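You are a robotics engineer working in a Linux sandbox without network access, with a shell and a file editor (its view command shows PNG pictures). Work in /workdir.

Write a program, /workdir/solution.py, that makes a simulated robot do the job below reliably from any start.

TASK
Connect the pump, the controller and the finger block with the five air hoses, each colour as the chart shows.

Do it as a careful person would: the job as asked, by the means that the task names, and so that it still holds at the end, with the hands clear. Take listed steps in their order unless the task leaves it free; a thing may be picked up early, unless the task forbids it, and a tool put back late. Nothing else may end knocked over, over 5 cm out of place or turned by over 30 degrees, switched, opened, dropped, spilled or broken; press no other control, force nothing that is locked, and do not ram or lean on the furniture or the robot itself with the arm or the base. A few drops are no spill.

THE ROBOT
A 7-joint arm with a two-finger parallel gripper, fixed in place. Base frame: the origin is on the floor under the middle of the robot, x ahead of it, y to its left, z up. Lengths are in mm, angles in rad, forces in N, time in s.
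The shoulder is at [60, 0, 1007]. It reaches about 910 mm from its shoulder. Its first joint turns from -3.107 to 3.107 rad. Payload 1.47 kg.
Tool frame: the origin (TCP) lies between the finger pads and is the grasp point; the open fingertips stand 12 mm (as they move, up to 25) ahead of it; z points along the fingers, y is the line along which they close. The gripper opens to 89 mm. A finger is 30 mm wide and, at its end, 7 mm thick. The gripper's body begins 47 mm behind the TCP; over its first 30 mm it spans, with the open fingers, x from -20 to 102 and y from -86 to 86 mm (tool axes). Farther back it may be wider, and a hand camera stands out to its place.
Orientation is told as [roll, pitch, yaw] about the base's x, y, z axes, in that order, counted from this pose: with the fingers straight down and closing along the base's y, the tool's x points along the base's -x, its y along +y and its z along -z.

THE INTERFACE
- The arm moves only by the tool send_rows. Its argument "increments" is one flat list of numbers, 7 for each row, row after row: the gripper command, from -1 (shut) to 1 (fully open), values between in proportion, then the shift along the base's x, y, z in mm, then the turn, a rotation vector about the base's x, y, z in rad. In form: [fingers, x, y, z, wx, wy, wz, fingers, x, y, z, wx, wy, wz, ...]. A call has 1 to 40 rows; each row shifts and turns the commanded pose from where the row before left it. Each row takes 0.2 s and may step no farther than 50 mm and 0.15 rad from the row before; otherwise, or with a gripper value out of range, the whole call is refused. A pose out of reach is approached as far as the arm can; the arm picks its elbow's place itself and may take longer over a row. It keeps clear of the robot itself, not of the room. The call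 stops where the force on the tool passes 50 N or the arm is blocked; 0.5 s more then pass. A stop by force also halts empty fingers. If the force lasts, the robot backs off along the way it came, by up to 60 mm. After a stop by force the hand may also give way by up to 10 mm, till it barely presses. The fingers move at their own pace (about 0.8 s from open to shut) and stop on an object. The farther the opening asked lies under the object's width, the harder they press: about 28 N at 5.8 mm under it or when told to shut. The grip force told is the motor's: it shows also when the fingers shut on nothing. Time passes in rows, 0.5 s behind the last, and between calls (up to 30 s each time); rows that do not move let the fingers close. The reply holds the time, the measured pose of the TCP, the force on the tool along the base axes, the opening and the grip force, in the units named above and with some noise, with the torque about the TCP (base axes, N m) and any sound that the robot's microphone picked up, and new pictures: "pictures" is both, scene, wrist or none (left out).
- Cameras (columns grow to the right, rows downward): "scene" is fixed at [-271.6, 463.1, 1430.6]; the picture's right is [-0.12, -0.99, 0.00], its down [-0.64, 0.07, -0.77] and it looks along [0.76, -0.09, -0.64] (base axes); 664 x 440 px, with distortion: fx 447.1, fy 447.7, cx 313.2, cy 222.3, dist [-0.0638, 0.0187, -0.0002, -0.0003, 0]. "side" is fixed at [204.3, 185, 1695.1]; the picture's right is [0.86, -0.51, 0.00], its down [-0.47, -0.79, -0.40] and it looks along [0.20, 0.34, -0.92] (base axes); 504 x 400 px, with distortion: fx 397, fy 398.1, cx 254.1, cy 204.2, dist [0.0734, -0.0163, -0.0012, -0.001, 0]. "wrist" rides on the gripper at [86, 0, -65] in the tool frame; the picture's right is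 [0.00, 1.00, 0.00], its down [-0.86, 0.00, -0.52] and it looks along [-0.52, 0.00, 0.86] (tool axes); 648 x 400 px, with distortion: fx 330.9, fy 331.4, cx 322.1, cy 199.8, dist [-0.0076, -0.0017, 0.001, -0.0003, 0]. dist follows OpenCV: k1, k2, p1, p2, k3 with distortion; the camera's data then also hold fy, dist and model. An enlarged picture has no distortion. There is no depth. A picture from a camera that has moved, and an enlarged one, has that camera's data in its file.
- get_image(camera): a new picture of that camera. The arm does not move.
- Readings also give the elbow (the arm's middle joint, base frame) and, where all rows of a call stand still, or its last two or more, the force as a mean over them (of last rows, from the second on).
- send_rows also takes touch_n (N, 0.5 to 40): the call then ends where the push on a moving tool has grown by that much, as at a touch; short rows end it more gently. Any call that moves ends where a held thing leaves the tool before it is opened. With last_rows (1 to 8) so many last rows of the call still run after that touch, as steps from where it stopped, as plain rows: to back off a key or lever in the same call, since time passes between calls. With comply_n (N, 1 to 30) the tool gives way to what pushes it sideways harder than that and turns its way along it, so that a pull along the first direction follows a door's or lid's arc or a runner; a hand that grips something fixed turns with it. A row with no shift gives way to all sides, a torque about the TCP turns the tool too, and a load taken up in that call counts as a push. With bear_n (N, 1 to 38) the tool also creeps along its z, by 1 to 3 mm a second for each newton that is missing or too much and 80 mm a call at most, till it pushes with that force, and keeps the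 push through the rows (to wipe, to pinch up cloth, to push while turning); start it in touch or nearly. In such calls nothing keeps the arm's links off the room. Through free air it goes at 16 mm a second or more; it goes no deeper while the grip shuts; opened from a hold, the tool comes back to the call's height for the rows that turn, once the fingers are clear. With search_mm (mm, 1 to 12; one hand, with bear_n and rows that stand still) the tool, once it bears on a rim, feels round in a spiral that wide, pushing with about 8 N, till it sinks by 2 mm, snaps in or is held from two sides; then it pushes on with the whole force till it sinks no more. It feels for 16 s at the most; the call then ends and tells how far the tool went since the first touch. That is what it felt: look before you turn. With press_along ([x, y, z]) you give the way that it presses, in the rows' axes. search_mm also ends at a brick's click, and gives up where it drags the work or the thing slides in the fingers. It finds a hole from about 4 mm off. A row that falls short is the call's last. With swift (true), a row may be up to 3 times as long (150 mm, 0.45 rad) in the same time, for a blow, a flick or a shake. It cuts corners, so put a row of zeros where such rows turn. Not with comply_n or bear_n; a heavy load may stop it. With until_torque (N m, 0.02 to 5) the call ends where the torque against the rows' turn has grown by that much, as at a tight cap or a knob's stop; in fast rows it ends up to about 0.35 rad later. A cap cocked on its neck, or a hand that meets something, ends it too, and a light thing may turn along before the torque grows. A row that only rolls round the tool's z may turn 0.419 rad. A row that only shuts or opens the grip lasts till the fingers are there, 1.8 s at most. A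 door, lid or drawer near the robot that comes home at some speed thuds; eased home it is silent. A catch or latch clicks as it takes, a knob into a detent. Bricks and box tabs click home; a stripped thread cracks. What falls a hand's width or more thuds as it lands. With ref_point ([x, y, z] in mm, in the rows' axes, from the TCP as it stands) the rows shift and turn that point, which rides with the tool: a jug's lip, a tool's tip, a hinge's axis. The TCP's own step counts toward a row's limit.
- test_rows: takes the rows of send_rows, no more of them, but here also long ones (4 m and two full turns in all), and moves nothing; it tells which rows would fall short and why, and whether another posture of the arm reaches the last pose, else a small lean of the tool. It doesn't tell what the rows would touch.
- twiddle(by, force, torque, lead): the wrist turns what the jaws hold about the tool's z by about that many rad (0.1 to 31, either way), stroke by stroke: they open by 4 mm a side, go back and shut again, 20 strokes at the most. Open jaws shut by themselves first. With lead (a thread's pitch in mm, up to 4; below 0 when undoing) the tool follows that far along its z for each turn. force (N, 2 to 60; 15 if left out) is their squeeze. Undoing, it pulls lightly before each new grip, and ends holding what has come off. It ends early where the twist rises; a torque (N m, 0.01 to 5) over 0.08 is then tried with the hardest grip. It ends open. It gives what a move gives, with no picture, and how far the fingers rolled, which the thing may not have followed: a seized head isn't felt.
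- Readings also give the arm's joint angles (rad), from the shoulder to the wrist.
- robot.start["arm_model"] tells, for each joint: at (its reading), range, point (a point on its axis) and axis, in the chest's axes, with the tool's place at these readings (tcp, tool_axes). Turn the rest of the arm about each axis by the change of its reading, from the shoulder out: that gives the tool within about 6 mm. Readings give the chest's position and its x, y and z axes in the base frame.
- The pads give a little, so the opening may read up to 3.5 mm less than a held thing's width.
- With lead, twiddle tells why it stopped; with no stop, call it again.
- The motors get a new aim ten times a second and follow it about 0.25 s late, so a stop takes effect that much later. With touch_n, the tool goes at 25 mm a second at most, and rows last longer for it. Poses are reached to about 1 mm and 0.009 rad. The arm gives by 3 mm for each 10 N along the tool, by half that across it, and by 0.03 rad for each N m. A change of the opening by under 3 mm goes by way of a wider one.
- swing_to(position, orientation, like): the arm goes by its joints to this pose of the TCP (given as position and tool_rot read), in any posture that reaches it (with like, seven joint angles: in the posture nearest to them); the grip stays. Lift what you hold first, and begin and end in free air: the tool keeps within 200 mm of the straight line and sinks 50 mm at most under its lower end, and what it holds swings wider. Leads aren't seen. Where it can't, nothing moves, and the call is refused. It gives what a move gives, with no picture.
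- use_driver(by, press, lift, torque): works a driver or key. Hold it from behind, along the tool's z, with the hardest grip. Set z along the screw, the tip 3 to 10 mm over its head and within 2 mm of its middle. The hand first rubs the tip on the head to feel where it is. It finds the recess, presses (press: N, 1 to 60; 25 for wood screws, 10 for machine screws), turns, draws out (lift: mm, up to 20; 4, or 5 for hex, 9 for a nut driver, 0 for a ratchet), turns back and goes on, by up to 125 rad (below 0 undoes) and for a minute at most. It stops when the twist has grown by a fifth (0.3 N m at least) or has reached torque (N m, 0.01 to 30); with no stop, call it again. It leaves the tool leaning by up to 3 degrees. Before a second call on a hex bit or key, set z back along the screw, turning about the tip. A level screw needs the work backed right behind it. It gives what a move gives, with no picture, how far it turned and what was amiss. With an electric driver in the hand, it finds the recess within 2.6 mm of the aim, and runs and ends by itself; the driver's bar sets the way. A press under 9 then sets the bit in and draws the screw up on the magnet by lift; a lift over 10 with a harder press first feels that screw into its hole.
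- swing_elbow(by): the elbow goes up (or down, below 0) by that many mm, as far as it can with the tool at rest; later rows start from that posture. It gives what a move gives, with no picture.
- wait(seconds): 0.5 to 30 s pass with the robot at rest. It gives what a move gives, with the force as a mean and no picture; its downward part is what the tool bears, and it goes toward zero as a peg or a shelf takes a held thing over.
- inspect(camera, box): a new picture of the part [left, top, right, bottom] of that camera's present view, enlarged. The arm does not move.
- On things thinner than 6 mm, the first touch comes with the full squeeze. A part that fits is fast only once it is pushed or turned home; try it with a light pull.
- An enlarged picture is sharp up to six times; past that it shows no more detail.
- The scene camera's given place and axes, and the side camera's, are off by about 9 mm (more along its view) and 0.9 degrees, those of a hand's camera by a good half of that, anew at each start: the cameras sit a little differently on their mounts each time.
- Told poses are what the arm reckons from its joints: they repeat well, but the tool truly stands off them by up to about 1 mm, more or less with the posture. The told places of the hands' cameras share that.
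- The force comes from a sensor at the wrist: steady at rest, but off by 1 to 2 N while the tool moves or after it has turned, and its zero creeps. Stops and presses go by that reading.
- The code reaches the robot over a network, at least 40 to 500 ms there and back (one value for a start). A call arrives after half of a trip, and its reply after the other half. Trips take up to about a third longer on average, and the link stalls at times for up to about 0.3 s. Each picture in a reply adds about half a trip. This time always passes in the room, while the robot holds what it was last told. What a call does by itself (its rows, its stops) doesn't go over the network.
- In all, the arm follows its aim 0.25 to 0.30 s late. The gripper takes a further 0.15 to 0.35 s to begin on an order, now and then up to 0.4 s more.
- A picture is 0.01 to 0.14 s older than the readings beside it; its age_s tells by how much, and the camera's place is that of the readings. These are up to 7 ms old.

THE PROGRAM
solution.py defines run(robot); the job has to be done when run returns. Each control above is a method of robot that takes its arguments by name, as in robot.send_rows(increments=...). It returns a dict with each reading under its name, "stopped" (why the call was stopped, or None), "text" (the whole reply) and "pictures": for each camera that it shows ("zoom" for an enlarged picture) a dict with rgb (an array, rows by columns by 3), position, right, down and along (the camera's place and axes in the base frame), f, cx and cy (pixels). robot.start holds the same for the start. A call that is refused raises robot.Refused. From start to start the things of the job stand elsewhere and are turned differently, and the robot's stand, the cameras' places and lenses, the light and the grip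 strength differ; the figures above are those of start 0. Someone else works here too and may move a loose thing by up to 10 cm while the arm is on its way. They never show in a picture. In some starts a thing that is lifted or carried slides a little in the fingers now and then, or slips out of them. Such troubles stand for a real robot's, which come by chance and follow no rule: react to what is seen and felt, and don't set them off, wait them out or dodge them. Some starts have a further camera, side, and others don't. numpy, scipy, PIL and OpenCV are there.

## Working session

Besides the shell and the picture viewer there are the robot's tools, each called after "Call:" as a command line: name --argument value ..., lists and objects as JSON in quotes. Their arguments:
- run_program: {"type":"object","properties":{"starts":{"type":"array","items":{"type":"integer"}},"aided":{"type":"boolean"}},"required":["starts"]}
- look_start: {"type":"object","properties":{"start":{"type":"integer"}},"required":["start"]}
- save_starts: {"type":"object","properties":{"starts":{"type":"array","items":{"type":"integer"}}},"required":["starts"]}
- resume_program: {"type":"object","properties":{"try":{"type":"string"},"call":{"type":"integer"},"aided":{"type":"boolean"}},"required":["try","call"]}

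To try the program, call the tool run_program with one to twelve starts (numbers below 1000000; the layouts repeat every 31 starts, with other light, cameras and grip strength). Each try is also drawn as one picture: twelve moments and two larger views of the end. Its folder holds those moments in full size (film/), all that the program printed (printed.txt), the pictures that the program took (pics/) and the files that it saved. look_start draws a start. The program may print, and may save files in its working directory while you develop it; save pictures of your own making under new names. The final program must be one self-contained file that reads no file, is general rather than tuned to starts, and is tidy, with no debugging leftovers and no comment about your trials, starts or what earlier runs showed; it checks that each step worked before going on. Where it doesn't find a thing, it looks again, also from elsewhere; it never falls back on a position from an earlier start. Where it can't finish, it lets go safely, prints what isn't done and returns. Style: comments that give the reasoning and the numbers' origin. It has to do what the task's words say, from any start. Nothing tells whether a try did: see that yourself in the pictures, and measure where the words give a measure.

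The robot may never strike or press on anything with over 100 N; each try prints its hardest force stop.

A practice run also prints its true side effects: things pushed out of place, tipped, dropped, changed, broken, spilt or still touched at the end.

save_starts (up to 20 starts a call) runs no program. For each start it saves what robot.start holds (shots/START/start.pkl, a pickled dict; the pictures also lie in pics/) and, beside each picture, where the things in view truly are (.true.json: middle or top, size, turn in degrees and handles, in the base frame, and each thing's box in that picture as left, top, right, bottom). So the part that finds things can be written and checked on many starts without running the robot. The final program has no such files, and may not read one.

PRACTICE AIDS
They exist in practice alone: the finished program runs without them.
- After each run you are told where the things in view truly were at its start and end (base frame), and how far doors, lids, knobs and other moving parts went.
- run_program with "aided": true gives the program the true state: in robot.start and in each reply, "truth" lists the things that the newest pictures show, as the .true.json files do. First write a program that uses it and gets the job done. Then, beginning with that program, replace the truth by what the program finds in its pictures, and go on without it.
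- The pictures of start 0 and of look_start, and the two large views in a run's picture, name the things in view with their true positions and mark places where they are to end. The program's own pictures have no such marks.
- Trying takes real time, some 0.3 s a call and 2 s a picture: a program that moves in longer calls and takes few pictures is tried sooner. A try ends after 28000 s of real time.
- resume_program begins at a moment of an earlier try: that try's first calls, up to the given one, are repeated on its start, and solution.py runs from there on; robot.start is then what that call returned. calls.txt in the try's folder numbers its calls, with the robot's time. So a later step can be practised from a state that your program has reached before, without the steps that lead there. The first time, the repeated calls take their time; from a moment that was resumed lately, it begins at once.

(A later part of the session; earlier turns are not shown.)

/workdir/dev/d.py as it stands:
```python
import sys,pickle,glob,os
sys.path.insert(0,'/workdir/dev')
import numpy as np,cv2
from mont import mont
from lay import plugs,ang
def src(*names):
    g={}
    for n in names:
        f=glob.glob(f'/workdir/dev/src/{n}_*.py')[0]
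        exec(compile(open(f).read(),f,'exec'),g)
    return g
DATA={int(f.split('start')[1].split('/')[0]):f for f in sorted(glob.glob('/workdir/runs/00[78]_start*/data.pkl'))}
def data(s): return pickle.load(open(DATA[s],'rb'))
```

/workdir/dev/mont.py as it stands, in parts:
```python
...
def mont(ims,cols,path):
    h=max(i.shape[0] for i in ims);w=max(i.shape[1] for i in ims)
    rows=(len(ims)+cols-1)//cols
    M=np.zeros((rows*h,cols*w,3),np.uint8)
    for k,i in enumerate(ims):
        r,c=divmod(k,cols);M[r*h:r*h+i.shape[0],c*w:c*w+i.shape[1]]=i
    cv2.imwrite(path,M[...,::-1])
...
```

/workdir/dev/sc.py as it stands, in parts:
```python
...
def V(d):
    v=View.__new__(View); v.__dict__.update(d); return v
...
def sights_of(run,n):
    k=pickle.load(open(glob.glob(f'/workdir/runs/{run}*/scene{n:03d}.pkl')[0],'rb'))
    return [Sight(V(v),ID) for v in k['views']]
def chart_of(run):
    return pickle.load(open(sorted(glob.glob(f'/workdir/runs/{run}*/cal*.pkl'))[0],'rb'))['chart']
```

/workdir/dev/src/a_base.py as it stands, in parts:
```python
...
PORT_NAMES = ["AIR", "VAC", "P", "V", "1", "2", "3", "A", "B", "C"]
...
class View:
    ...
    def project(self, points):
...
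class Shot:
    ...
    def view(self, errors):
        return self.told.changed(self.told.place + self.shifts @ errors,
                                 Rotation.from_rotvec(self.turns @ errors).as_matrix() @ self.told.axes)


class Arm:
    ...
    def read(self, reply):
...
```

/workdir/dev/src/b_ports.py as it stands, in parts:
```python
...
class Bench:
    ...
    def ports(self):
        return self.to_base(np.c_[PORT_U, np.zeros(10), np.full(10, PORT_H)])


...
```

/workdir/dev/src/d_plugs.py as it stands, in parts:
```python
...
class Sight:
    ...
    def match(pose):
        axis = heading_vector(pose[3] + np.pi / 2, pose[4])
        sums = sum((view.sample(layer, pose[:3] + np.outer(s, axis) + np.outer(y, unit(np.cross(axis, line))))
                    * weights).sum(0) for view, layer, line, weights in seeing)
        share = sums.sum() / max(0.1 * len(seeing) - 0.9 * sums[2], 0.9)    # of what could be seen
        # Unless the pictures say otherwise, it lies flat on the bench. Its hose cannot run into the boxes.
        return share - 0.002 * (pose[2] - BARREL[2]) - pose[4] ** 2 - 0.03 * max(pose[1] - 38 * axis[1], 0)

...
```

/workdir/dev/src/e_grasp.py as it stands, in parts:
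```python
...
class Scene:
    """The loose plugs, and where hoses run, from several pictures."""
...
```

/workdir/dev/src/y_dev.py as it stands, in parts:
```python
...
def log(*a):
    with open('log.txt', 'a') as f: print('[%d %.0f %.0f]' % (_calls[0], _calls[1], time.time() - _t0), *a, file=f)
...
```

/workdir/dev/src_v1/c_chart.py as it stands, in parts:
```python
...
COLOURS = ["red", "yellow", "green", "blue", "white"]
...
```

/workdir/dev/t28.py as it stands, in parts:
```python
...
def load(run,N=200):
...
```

View /workdir/dev/v/a.png

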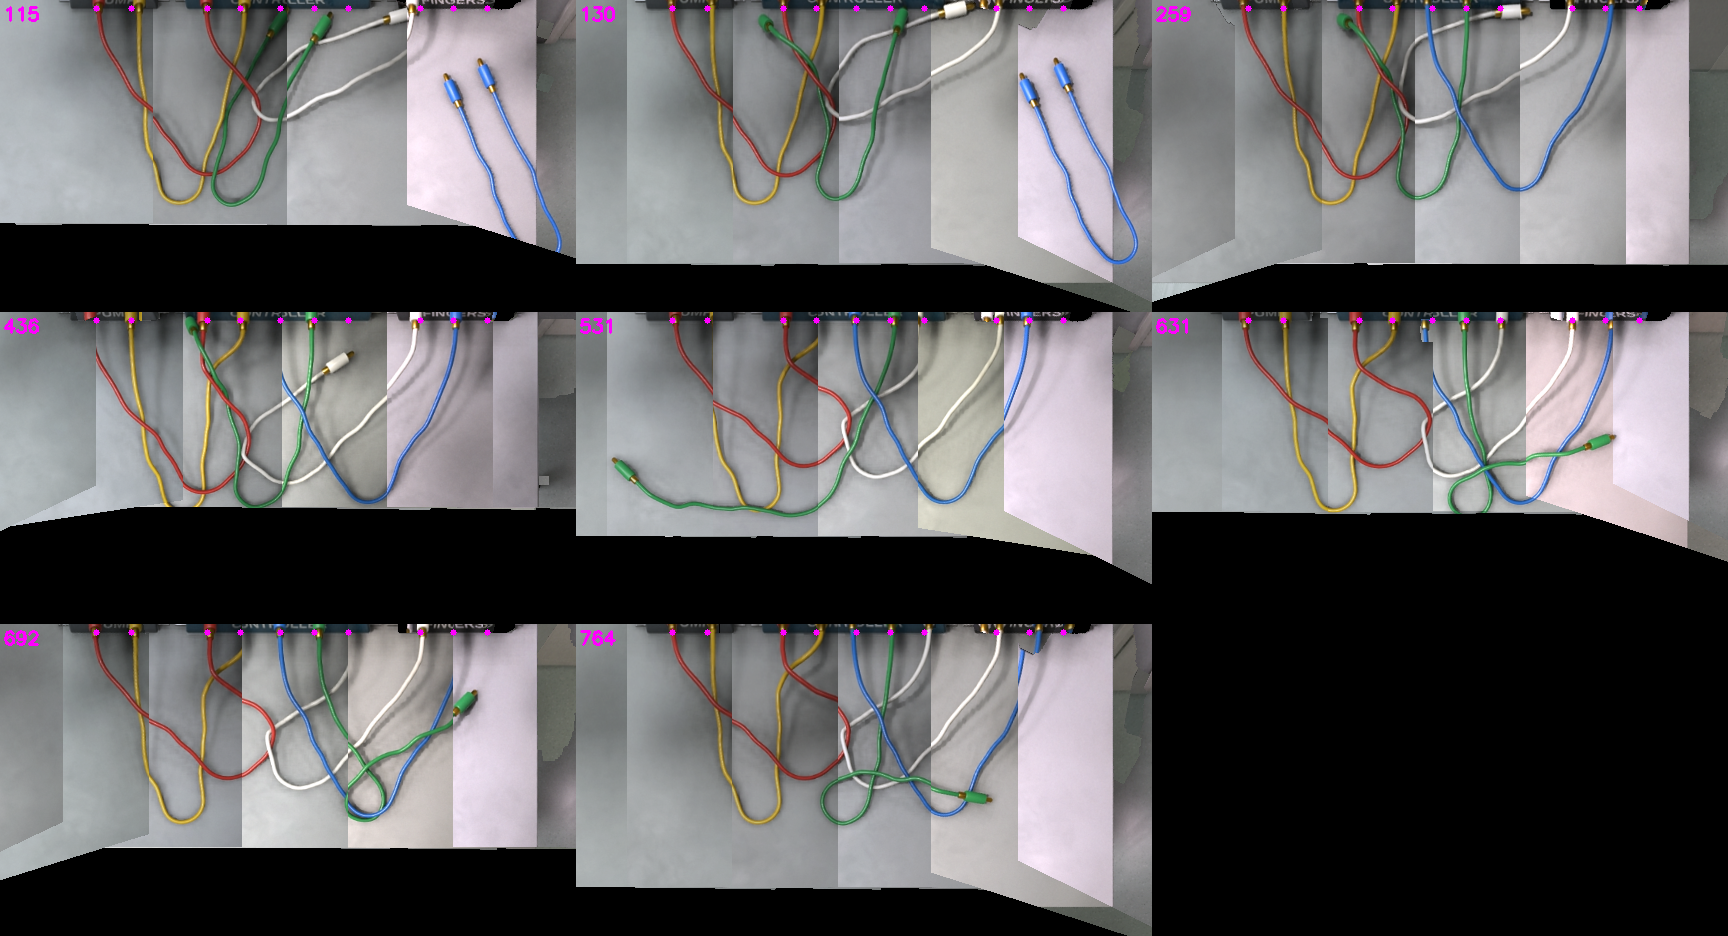

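```bash
cd /workdir; sed -n 38,105p dev/src/e_grasp.py; cat dev/sc.py; ls runs/025_start114 | head -30; ls runs/025_start114/pics | wc -l
```

```text
    return values[..., row, column]


class Scene:
    """The loose plugs, and where hoses run, from several pictures."""

    def __init__(self, sights, chart, seated):
        self.sights = sights
        self.seated = [Plug.seated(chart[port], port) for port in seated]
        self.loose = []
        for colour in (0, 2, 3, WHITE, YELLOW):    # the harder ones last, when more is explained
            count = 2 - sum(plug.colour == colour for plug in self.seated)
            self.loose += find_plugs(sights, colour, count, self.seated + self.loose, REGION)

        # A hose can only be where all pictures that see the place show its colour.
        u, f = np.meshgrid(np.arange(*REGION[:2], CELL), np.arange(REGION[2], 90, CELL))
        self.cells = np.dstack([u, f, np.zeros_like(u)])
        self.hoses = np.zeros((len(COLOURS), len(LEVELS), *u.shape), np.float32)
        images = []
        for sight in sights:
            counts = sight.unexplained(self.seated + self.loose)[..., None]
            images.append(np.dstack([(1 - sight.colours) * counts, counts]))
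        front = f[:, 0] < -2
        for level, height in enumerate(LEVELS):
            seen = np.array([sight.view.sample(image, self.cells[front] + height * UP)
                             for sight, image in zip(sights, images)])
            enough = seen[..., -1].sum(0) > (1.5 if level else 0.5)    # one picture tells no height
            self.hoses[:, level, front] = np.moveaxis(1 - seen[..., :-1].max(0), -1, 0) * enough

    def trace_hose(self, plug, length=150):
        """Points 6 mm apart along the hose that leaves a plug, as far as it can be followed."""
        shown = gaussian_filter(self.hoses[plug.colour], (0, 0.8, 0.8))
        paths, gains = plug.along([[COLLAR[0]]]), np.ones((1, 1))
        headings, scores = np.array([plug.heading - np.pi / 2]), np.zeros(1)
        levels = np.abs(LEVELS - plug.middle[2]).argmin(keepdims=True)
        turns, climbs = (grid.ravel() for grid in np.meshgrid(np.linspace(-0.4, 0.4, 9), [-1, 0, 1]))
        for _ in range(length // 6):    # a beam search, which bridges the gaps where other hoses cross
            headings = np.add.outer(headings, turns).ravel()
            levels = np.clip(np.add.outer(levels, climbs).ravel(), 0, len(LEVELS) - 1)
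            paths, gains = np.repeat(paths, len(turns), axis=0), np.repeat(gains, len(turns), axis=0)
            ends = np.c_[paths[:, -1, :2] + 6 * np.c_[np.cos(headings), np.sin(headings)], LEVELS[levels]]
            new = (np.linalg.norm((paths[:, :-2] - ends[:, None]) * [1, 1, 0.3], axis=2) > 6).all(1)
            gain = map_values(shown, ends)[levels, np.arange(len(ends))] * new
            scores = np.add.outer(scores, -2 * turns ** 2 - 0.15 * np.abs(climbs)).ravel() + gain - 0.03 * levels
            order = np.argsort(-scores)
            _, firsts = np.unique(np.c_[ends[:, :2] // CELL, levels][order], axis=0, return_index=True)
            kept = order[np.sort(firsts)[:150]]
            paths, gains = np.concatenate([paths, ends[:, None]], axis=1)[kept], np.c_[gains, gain][kept]
            headings, levels, scores = headings[kept], levels[kept], scores[kept]
        return paths[0, :np.cumsum(gains[0] - 0.3).argmax() + 1]

    def lying_over(self, plug):
        """The colours of the hoses that lie over a plug's half of its own: they hide it where they cross."""
        path = self.trace_hose(plug, HOSE_LENGTH // 2)
        shown = map_values(self.hoses.max(1), np.linspace(path[:-1], path[1:], 4).reshape(-1, 3)) > 0.6
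        return set(np.flatnonzero((shown & ~shown[plug.colour]).sum(1) > 2))

    def lost_ends(self):
        """For each plug that does not show: a stand-in at the place to which its hose can be followed."""
        ends = []
        for plug in self.seated + self.loose:
            if sum(other.colour == plug.colour for other in self.seated + self.loose) == 1:
                path = self.trace_hose(plug, HOSE_LENGTH)
                path = path[:np.argmax(np.r_[path[:, 0], np.inf] > BENCH_END + 20)]
                if len(path) > 12:
                    way = unit((path[-1] - path[-5]) * [1, 1, 0])
                    ends.append(Plug(plug.colour, path[-1] - COLLAR[0] * way, np.arctan2(-way[0], way[1])))
        return ends
from d import *
G=src('a','b','c','d','e','f'); globals().update(G)
np.set_printoptions(precision=2,suppress=True,linewidth=170)
def V(d):
    v=View.__new__(View); v.__dict__.update(d); return v
ID=Bench([0,0,0],np.pi/2)
def sights_of(run,n):
    k=pickle.load(open(glob.glob(f'/workdir/runs/{run}*/scene{n:03d}.pkl')[0],'rb'))
    return [Sight(V(v),ID) for v in k['views']]
def chart_of(run):
    return pickle.load(open(sorted(glob.glob(f'/workdir/runs/{run}*/cal*.pkl'))[0],'rb'))['chart']
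cal010.pkl
calls.txt
film
film.png
log.txt
pics
printed.txt
replies.txt
scene016.pkl
scene034.pkl
scene053.pkl
scene073.pkl
scene094.pkl
scene115.pkl
scene130.pkl
scene146.pkl
scene164.pkl
scene184.pkl
scene190.pkl
scene203.pkl
scene223.pkl
scene229.pkl
scene251.pkl
scene259.pkl
scene277.pkl
scene284.pkl
scene290.pkl
scene297.pkl
scene312.pkl
scene322.pkl
736
```

```bash
cd /workdir; grep -n -A14 "== green -59\|== green 464\|== green 460\|== green 380" runs/025_start114/log.txt | cut -c1-200 | head -80; ls runs/025_start114/zoom*; cd dev; cat > t40.py <<'E'
from sc import *
run='025_start114'
ims=[]
for f in sorted(glob.glob(f'/workdir/runs/{run}/zoom*.pkl'))[-9:]:
    k=pickle.load(open(f,'rb')); v=V(k['view']); im=np.ascontiguousarray(v.rgb).copy()
    cv2.putText(im,f[-7:-4],(3,20),0,.6,(255,0,255),2); ims.append(im)
mont(ims,3,'/workdir/dev/v/a.png')
chart=chart_of(run)
for n in (531,592,631,648,672,692,764):
    S=sights_of(run,n); sc=Scene(S,chart,{p:10 for p in range(9)})
    print(n,[(p.middle.round(1),round(p.heading,2),round(p.rise,2),round(p.score,2)) for p in sc.loose])
E
python3 t40.py
```

```text
228:[531 1531 2071] == green -59 -> C
229-[532 1542 2076] swing [ 0.68 -0.26  0.02  2.47  0.05  0.72  2.99]
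230-[533 1544 2078] hover [-0.2 -0.2  0. ] -0.02 score 0.55 0.29
231-[535 1550 2081] down: touched False short -0.6 bite 7.0 [-0.1 -0.  -0.6]
232-[536 1552 2082] width 13.0
233-[538 1560 2099] held [ 0.28  0.72 -1.65] [0.    0.328 0.008] 0.65 port [-0.16  0.   -0.2 ] 0.92
234-[538 1560 2099] slid -0.537989140472964 4.574665030306546
235-[548 1585 2135] in ports AIR:13.0 VAC:10.5 P:10.0 V:12.0 1:13.0 2:12.0 3:12.0 A:12.5 B:13.0 MISSING 1
236-[548 1585 2136] == drag green by [ 19. -98.   0.] at [453. -88.  14.] cost 1.34
237-[549 1596 2141] swing [-0.39  0.04 -0.09  2.1  -0.03  0.95 -2.62]
238-[552 1605 2152] down: touched False short 0.7 bite 7.0 [0.3 0.2 0.7]
239-[553 1607 2156] width 13.0
240-[561 1624 2180] in ports AIR:13.0 VAC:11.0 P:9.5 V:13.0 1:11.5 2:10.5 3:11.5 A:11.5 B:12.5 MISSING 1
241-[565 1638 2193] swing [ 1.19 -0.3  -1.16  2.17 -0.27  1.31 -2.97]
242-[568 1647 2200] swing [-1.68  0.49  1.28  1.81 -0.46  1.42 -2.96]
--
276:[648 1880 2543] == green 464 -> C
277-[649 1887 2547] hover [-0.3 -0.7  0. ] 0.0 score 0.44 0.26
278-[651 1894 2552] down: touched False short 0.2 bite 7.0 [ 0.8 -0.   0.2]
279-[652 1896 2555] width 13.0
280-[654 1900 2565] held [ 0.5   0.76 -1.3 ] [0.    0.384 0.003] 0.66 port [-0.17  0.   -0.47] 0.92
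281-[654 1900 2565] slid -0.5937977552688285 4.393423009451915
282-[661 1922 2591] swing [ 0.88 -0.46 -0.91  2.33 -0.35  1.34 -2.96]
283-[665 1930 2600] in ports AIR:13.0 VAC:8.5 P:10.0 V:12.0 1:11.5 2:12.5 3:11.5 A:11.5 B:12.5 MISSING 1
284-[670 1946 2614] swing [-1.57  0.39  1.28  1.88 -0.38  1.37 -2.99]
285-[672 1950 2618] in ports AIR:13.0 VAC:11.0 P:10.0 V:12.5 1:12.5 2:11.0 3:11.5 A:11.5 B:12.5 
286-[672 1950 2619] g460,-89,-35°^10:0.61
287:[672 1950 2619] == green 460 -> C
288-[673 1960 2623] swing [-1.46 -0.13  0.94  2.29  0.17  0.73  3.  ]
289-[674 1962 2625] hover [ 0.1 -0.3  0. ] 0.0 score 0.52 0.24
290-[676 1969 2633] down: touched False short 1.3 bite 7.0 [-0.2  0.8  1.3]
291-[677 1971 2637] width 13.0
292-[679 1975 2646] held [-4.47  0.8  -0.88] [ 0.     0.377 -0.007] 0.63 port [-0.35 -0.   -0.34] 0.91
293-[679 1975 2646] slid -0.5873907773187836 -0.17037156887743876
294-[685 1992 2668] swing [-0.69  0.18  0.09  1.84 -0.13  1.28  2.6 ]
295-[691 2007 2680] swing [ 1.63  0.73 -1.28  1.57  0.68  1.57  2.97]
296-[692 2009 2683] in ports AIR:13.0 VAC:10.5 P:10.5 V:13.0 1:12.5 2:11.5 3:12.5 A:12.0 B:11.5 
297-[692 2009 2683] g462,-89,-36°^11:0.38
298-[692 2009 2684] == green 462 -> C
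299-[693 2016 2688] hover [-0.6 -0.8  0. ] 0.0 score 0.44 0.25
300-[695 2022 2696] down: touched False short 0.1 bite 7.0 [-0.   0.9  0.1]
301-[696 2024 2699] width 13.0
--
334:[764 2219 2924] == green 380 -> C
335-[765 2226 2929] hover [-1.   0.1  0. ] 0.0 score 0.43 0.14
336-[767 2233 2933] down: touched True short 1.1 bite 3.8 [0.3 0.1 1.1]
337-[769 2236 2938] width 13.0
338-[771 2242 2950] held [ 0.62  0.5  -0.43] [ 0.     0.421 -0.01 ] 0.75 port [-0.11  0.   -0.12] 0.82
339-[771 2242 2950] slid -0.6313806446287856 5.53646697187731
340-[777 2260 2970] swing [-1.46  0.63  1.1   1.55 -0.54  1.51 -2.99]
341-[783 2274 2982] in ports AIR:13.0 VAC:11.0 P:10.0 V:13.0 1:12.0 2:11.0 3:11.0 A:11.5 B:12.0 
342-[783 2274 2982] g458,-104,-38°^10:0.29
343-[783 2274 2983] == green 458 -> C
344-[784 2280 2986] hover [-0.2 -0.2  0. ] 0.0 score 0.53 0.27
345-[786 2286 2994] down: touched False short 0.6 bite 7.0 [0.4 0.7 0.6]
346-[787 2288 2997] width 13.0
347-[789 2292 3005] end
runs/025_start114/zoom023.pkl
runs/025_start114/zoom041.pkl
runs/025_start114/zoom061.pkl
runs/025_start114/zoom081.pkl
runs/025_start114/zoom102.pkl
runs/025_start114/zoom170.pkl
runs/025_start114/zoom210.pkl
runs/025_start114/zoom237.pkl
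runs/025_start114/zoom444.pkl
runs/025_start114/zoom538.pkl
runs/025_start114/zoom598.pkl
runs/025_start114/zoom637.pkl
runs/025_start114/zoom654.pkl
runs/025_start114/zoom679.pkl
runs/025_start114/zoom698.pkl
runs/025_start114/zoom716.pkl
runs/025_start114/zoom735.pkl
runs/025_start114/zoom771.pkl
531 [(array([ -59.5, -187.1,   10. ]), np.float64(0.82), np.float64(-0.27), np.float64(0.55))]
592 [(array([ 363.6, -125.3,   17.8]), np.float64(-1.51), np.float64(-0.24), np.float64(0.25))]
631 [(array([ 438.8, -151.9,   11.2]), np.float64(-1.2), np.float64(-0.36), np.float64(0.5))]
648 [(array([464.4, -98.9,  10.4]), np.float64(-0.66), np.float64(-0.3), np.float64(0.44))]
672 [(array([459.7, -89.2,  10.4]), np.float64(-0.61), np.float64(-0.3), np.float64(0.52))]
692 [(array([462.3, -89.1,  10.8]), np.float64(-0.63), np.float64(-0.33), np.float64(0.44))]
764 [(array([ 380.2, -207.9,   11.8]), np.float64(-1.68), np.float64(-0.36), np.float64(0.43))]
```

View /workdir/dev/v/a.png

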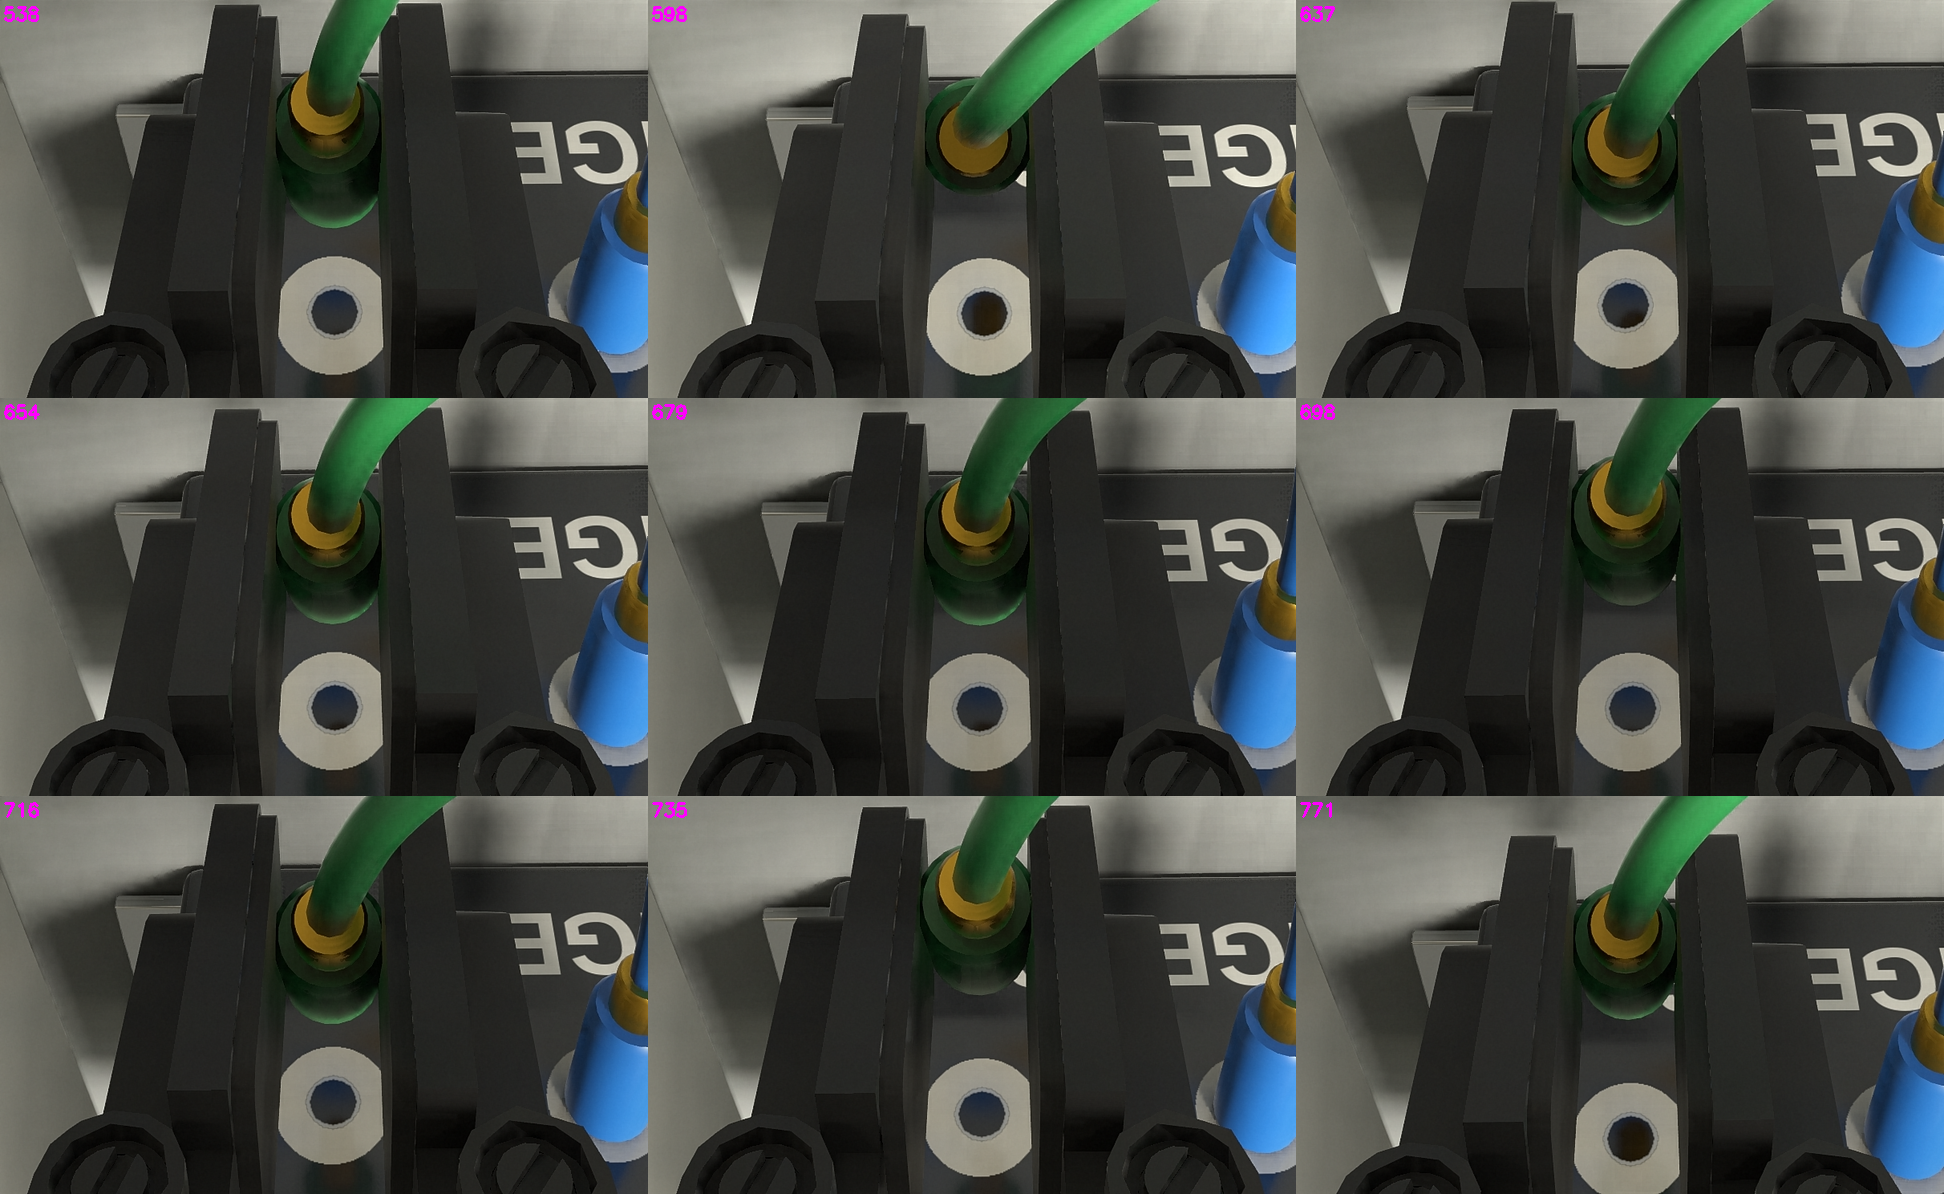

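```bash
cd /workdir/dev; cat > t41.py <<'E'
from sc import *
import re
rows=[]
for d in sorted(glob.glob('/workdir/runs/01[79]_*')+glob.glob('/workdir/runs/02[35]_*')):
    L=open(d+'/log.txt').read().split('\n'); cur=None; ports=None
    for l in L:
        m=re.match(r'\[(\d+) .*in ports(.*)',l)
        if m: ports=[PORT_NAMES.index(x.split(':')[0]) for x in m[2].split() if ':' in x]
        m=re.match(r'\[(\d+) .*== (red|yellow|green|blue|white) (-?\d+) -> ',l)
        if m: cur=(int(m[1]),m[2],int(m[3]),ports)
        elif '==' in l: cur=None
        m=re.search(r'held \[(.*?)\] \[(.*?)\] (\S+)',l)
        if m and cur:
            rows.append((d.split('/')[-1],)+cur+(float(m[2].split()[1]),float(m[3]),m[1])); cur=None
t=np.array([r[5] for r in rows]); print(len(rows),np.percentile(t,[0,1,5,25,50,75,95,99,100]))
rng=np.random.default_rng(0)
sel=[r for r in rows if abs(r[5])>0.1 and '114' not in r[0]]+[rows[i] for i in rng.choice(len(rows),14)]
for r in sel:
    try:
        S=sights_of(r[0],r[1]); sc=Scene(S,chart_of(r[0]),{p:10 for p in r[4]})
    except Exception as e: print(r,e); continue
    p=min((p for p in sc.loose if COLOURS[p.colour]==r[2]),key=lambda p:abs(p.middle[0]-r[3]))
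    print(r[0],r[1],r[2],'tilt %.2f match %.2f'%r[5:7],r[7],'| fit z %.1f rise %.2f score %.2f'%(p.middle[2],p.rise,p.score),flush=True)
E
time python3 t41.py
```

```text
240 [-0.39 -0.13 -0.03 -0.01 -0.    0.    0.13  0.39  0.42]
017_start97 46 blue tilt -0.16 match 0.79  0.85 -0.37  0.2  | fit z 15.0 rise 0.12 score 0.34
019_start98 53 green tilt 0.26 match 0.65 -0.4   1.   -1.88 | fit z 9.2 rise -0.21 score 0.47Traceback (most recent call last):
  File "/workdir/dev/t41.py", line 22, in <module>
    p=min((p for p in sc.loose if COLOURS[p.colour]==r[2]),key=lambda p:abs(p.middle[0]-r[3]))
ValueError: min() iterable argument is empty

real	0m15.703s
user	0m15.607s
sys	0m0.402s
```

```bash
cd /workdir/dev; sed -i 's/^    p=min((p for p in sc.loose if COLOURS\[p.colour\]==r\[2\]),key=lambda p:abs(p.middle\[0\]-r\[3\]))/    p=min((p for p in sc.loose if COLOURS[p.colour]==r[2]),key=lambda p:abs(p.middle[0]-r[3]),default=None)\n    if p is None: print("none",r); continue/' t41.py; time python3 t41.py
```

```text
240 [-0.39 -0.13 -0.03 -0.01 -0.    0.    0.13  0.39  0.42]
017_start97 46 blue tilt -0.16 match 0.79  0.85 -0.37  0.2  | fit z 15.0 rise 0.12 score 0.34
019_start98 53 green tilt 0.26 match 0.65 -0.4   1.   -1.88 | fit z 9.2 rise -0.21 score 0.47
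none ('023_start105', 287, 'blue', 376, [5, 6, 7, 8, 9], -0.393, 0.35, '4.94 0.23 1.32')
023_start105 303 blue tilt 0.16 match 0.68  0.8   0.14 -1.31 | fit z 8.3 rise -0.14 score 0.59
023_start109 387 white tilt 0.13 match 0.75 -0.64  1.08 -0.4  | fit z 8.3 rise -0.14 score 0.52
025_start115 226 red tilt 0.21 match 0.79 -2.18  0.97 -0.17 | fit z 9.5 rise -0.09 score 0.61
025_start118 182 green tilt 0.18 match 0.73  0.18  0.48 -1.41 | fit z 9.5 rise -0.14 score 0.53
025_start115 115 green tilt -0.05 match 0.80 -0.61  0.83 -1.04 | fit z 7.7 rise 0.09 score 0.53
023_start111 61 yellow tilt -0.01 match 0.76 0.89 1.39 0.16 | fit z 6.5 rise 0.00 score 0.78
023_start108 29 white tilt -0.01 match 0.88 -0.25 -0.2  -0.55 | fit z 6.7 rise -0.01 score 0.58
019_start104 69 green tilt -0.01 match 0.76  0.13 -0.12 -0.33 | fit z 6.5 rise 0.00 score 0.50
019_start96 56 blue tilt -0.02 match 0.77  0.61  0.31 -0.92 | fit z 6.9 rise -0.03 score 0.60
017_start102 237 red tilt -0.00 match 0.76 -0.35  0.37 -0.42 | fit z 6.5 rise 0.00 score 0.61
017_start97 215 red tilt 0.06 match 0.79  0.36  0.19 -0.24 | fit z 6.9 rise -0.03 score 0.68
017_start102 116 green tilt 0.05 match 0.63  0.24  0.32 -1.45 | fit z 6.5 rise 0.00 score 0.56
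019_start101 34 white tilt -0.01 match 0.83  1.05  1.35 -0.74 | fit z 7.0 rise 0.00 score 0.60
025_start114 672 green tilt 0.38 match 0.63 -4.47  0.8  -0.88 | fit z 10.4 rise -0.30 score 0.52
023_start111 134 yellow tilt -0.01 match 0.80  0.93  1.58 -0.82 | fit z 6.5 rise 0.00 score 0.80
025_start116 282 red tilt -0.01 match 0.83  1.16  0.5  -1.59 | fit z 7.5 rise 0.07 score 0.54
023_start107 199 yellow tilt -0.02 match 0.87  1.57 -0.55  0.08 | fit z 6.5 rise 0.00 score 0.79
023_start110 84 blue tilt -0.01 match 0.81 -0.19  0.95 -0.76 | fit z 6.7 rise -0.01 score 0.65
real	1m22.825s
user	1m22.114s
sys	0m1.000s
```

```bash
cd /workdir/dev; cat > t42.py <<'E'
from sc import *
run='025_start114'
ims=[]
for n,P in ((130,[118,-22,25]),(259,[118,-22,25]),(436,[118,-22,25]),(548,[480,-50,20]),(661,[480,-60,20]),(747,[440,-120,20])):
    S=sights_of(run,n); P=np.array(P,float)
    S=sorted(S,key=lambda s:abs(s.view.place[0]-P[0]))[:3]
    for s in S:
        c=s.view.project(P).astype(int); im=cv2.copyMakeBorder(s.view.rgb,100,100,100,100,0)[c[1]+20:c[1]+180,c[0]+10:c[0]+190]
        im=cv2.resize(im,None,fx=2,fy=2,interpolation=cv2.INTER_CUBIC); cv2.putText(im,'%d u%.0f'%(n,s.view.place[0]),(3,20),0,.6,(255,0,255),2); ims.append(im)
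mont(ims,6,'/workdir/dev/v/a.png')
E
python3 t42.py
```

```text
Traceback (most recent call last):
  File "/workdir/dev/t42.py", line 5, in <module>
    S=sights_of(run,n); P=np.array(P,float)
  File "/workdir/dev/sc.py", line 8, in sights_of
    k=pickle.load(open(glob.glob(f'/workdir/runs/{run}*/scene{n:03d}.pkl')[0],'rb'))
                       ~~~~~~~~~~~~~~~~~~~~~~~~~~~~~~~~~~~~~~~~~~~~~~~~~~~^^^
IndexError: list index out of range
```

View /workdir/dev/v/a.png

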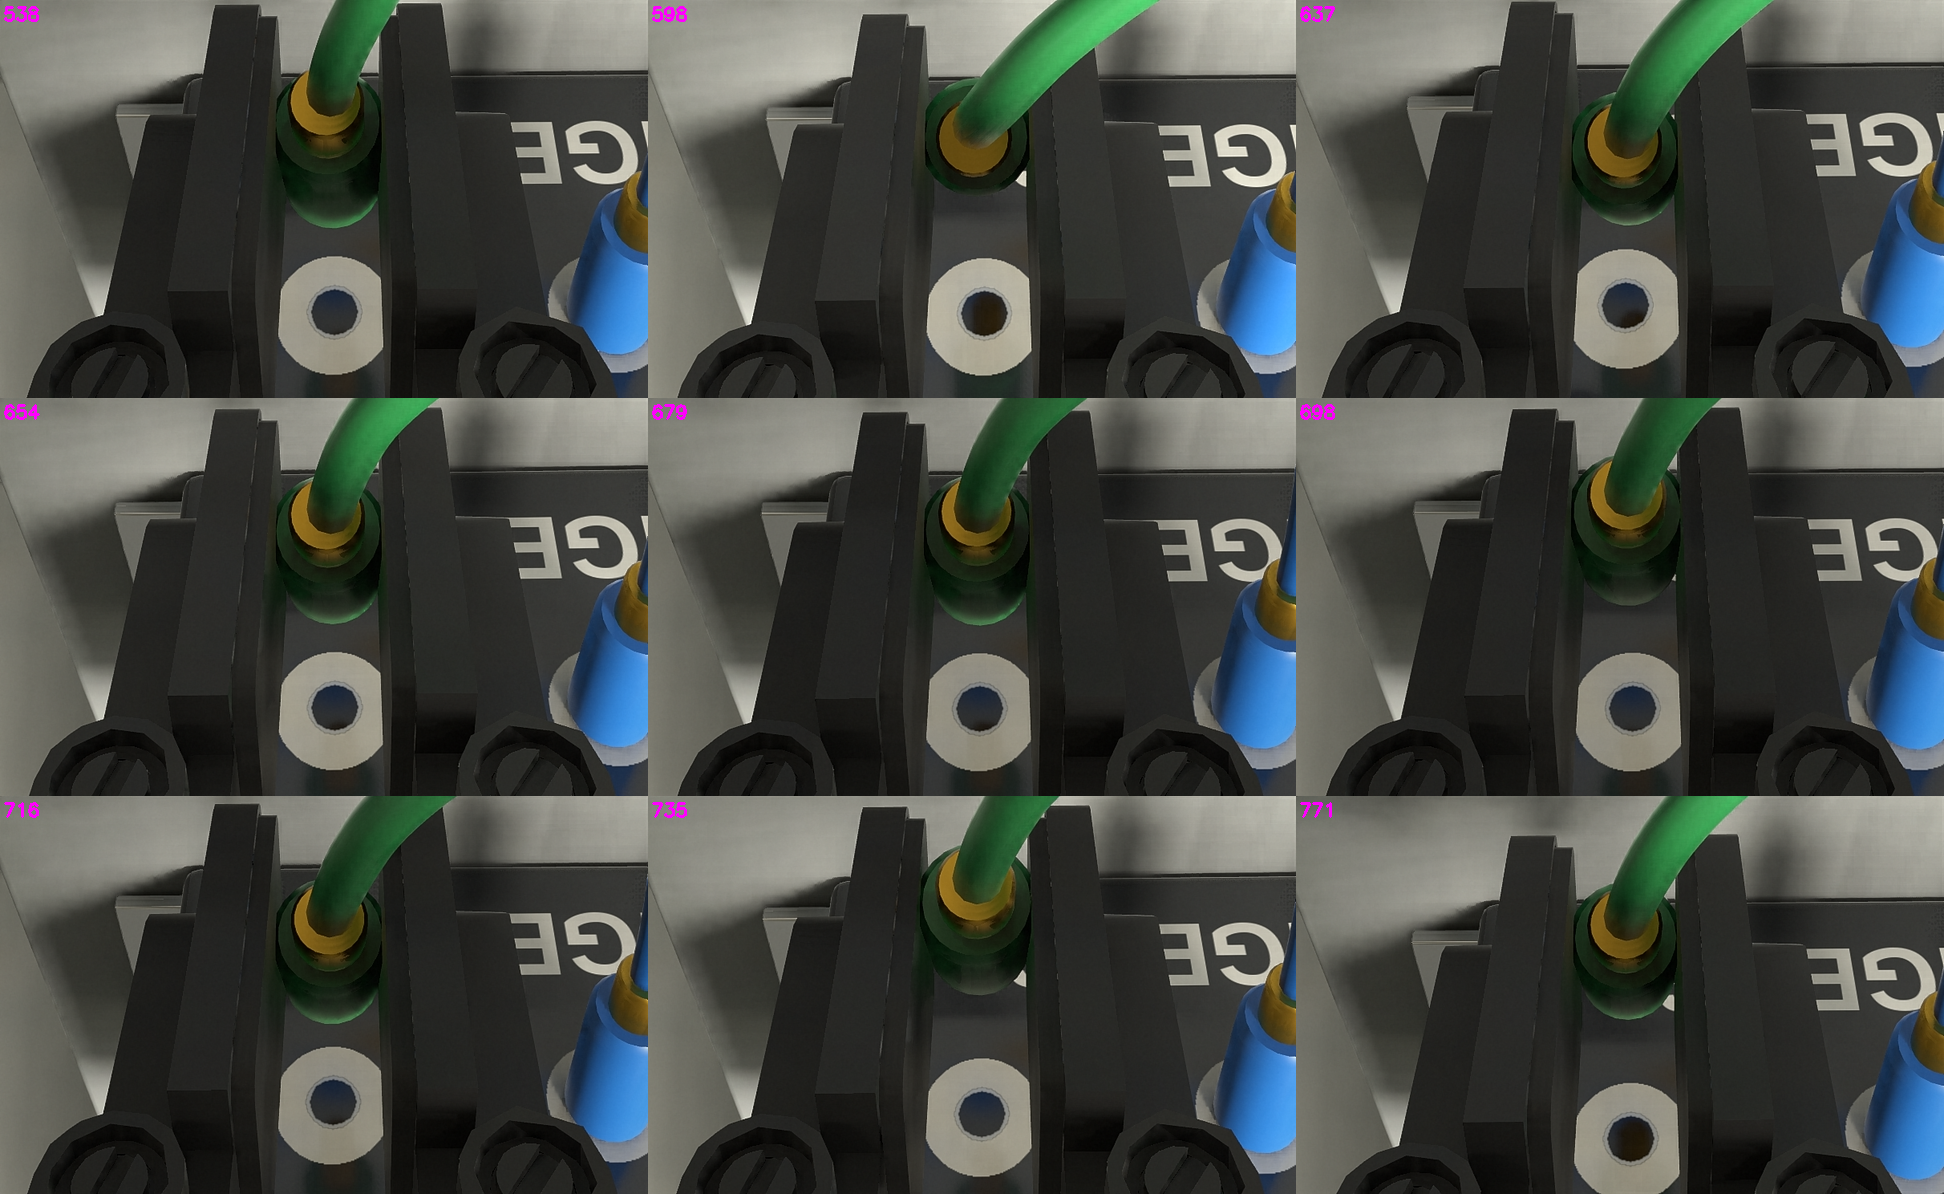

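```bash
cd /workdir/dev; ls ../runs/025_start114/scene[0-9]* | sed 's/.*scene//;s/.pkl//' | tr '\n' ' '; sed -i 's/(548,\[480/(548,[480/;s/(661,/(665,/' t42.py; python3 t42.py
```

```text
016 034 053 073 094 115 130 146 164 184 190 203 223 229 251 259 277 284 290 297 312 322 338 356 373 390 401 420 436 458 464 482 489 506 513 531 548 561 569 585 592 609 615 631 648 665 672 692 709 729 747 764 783 
```

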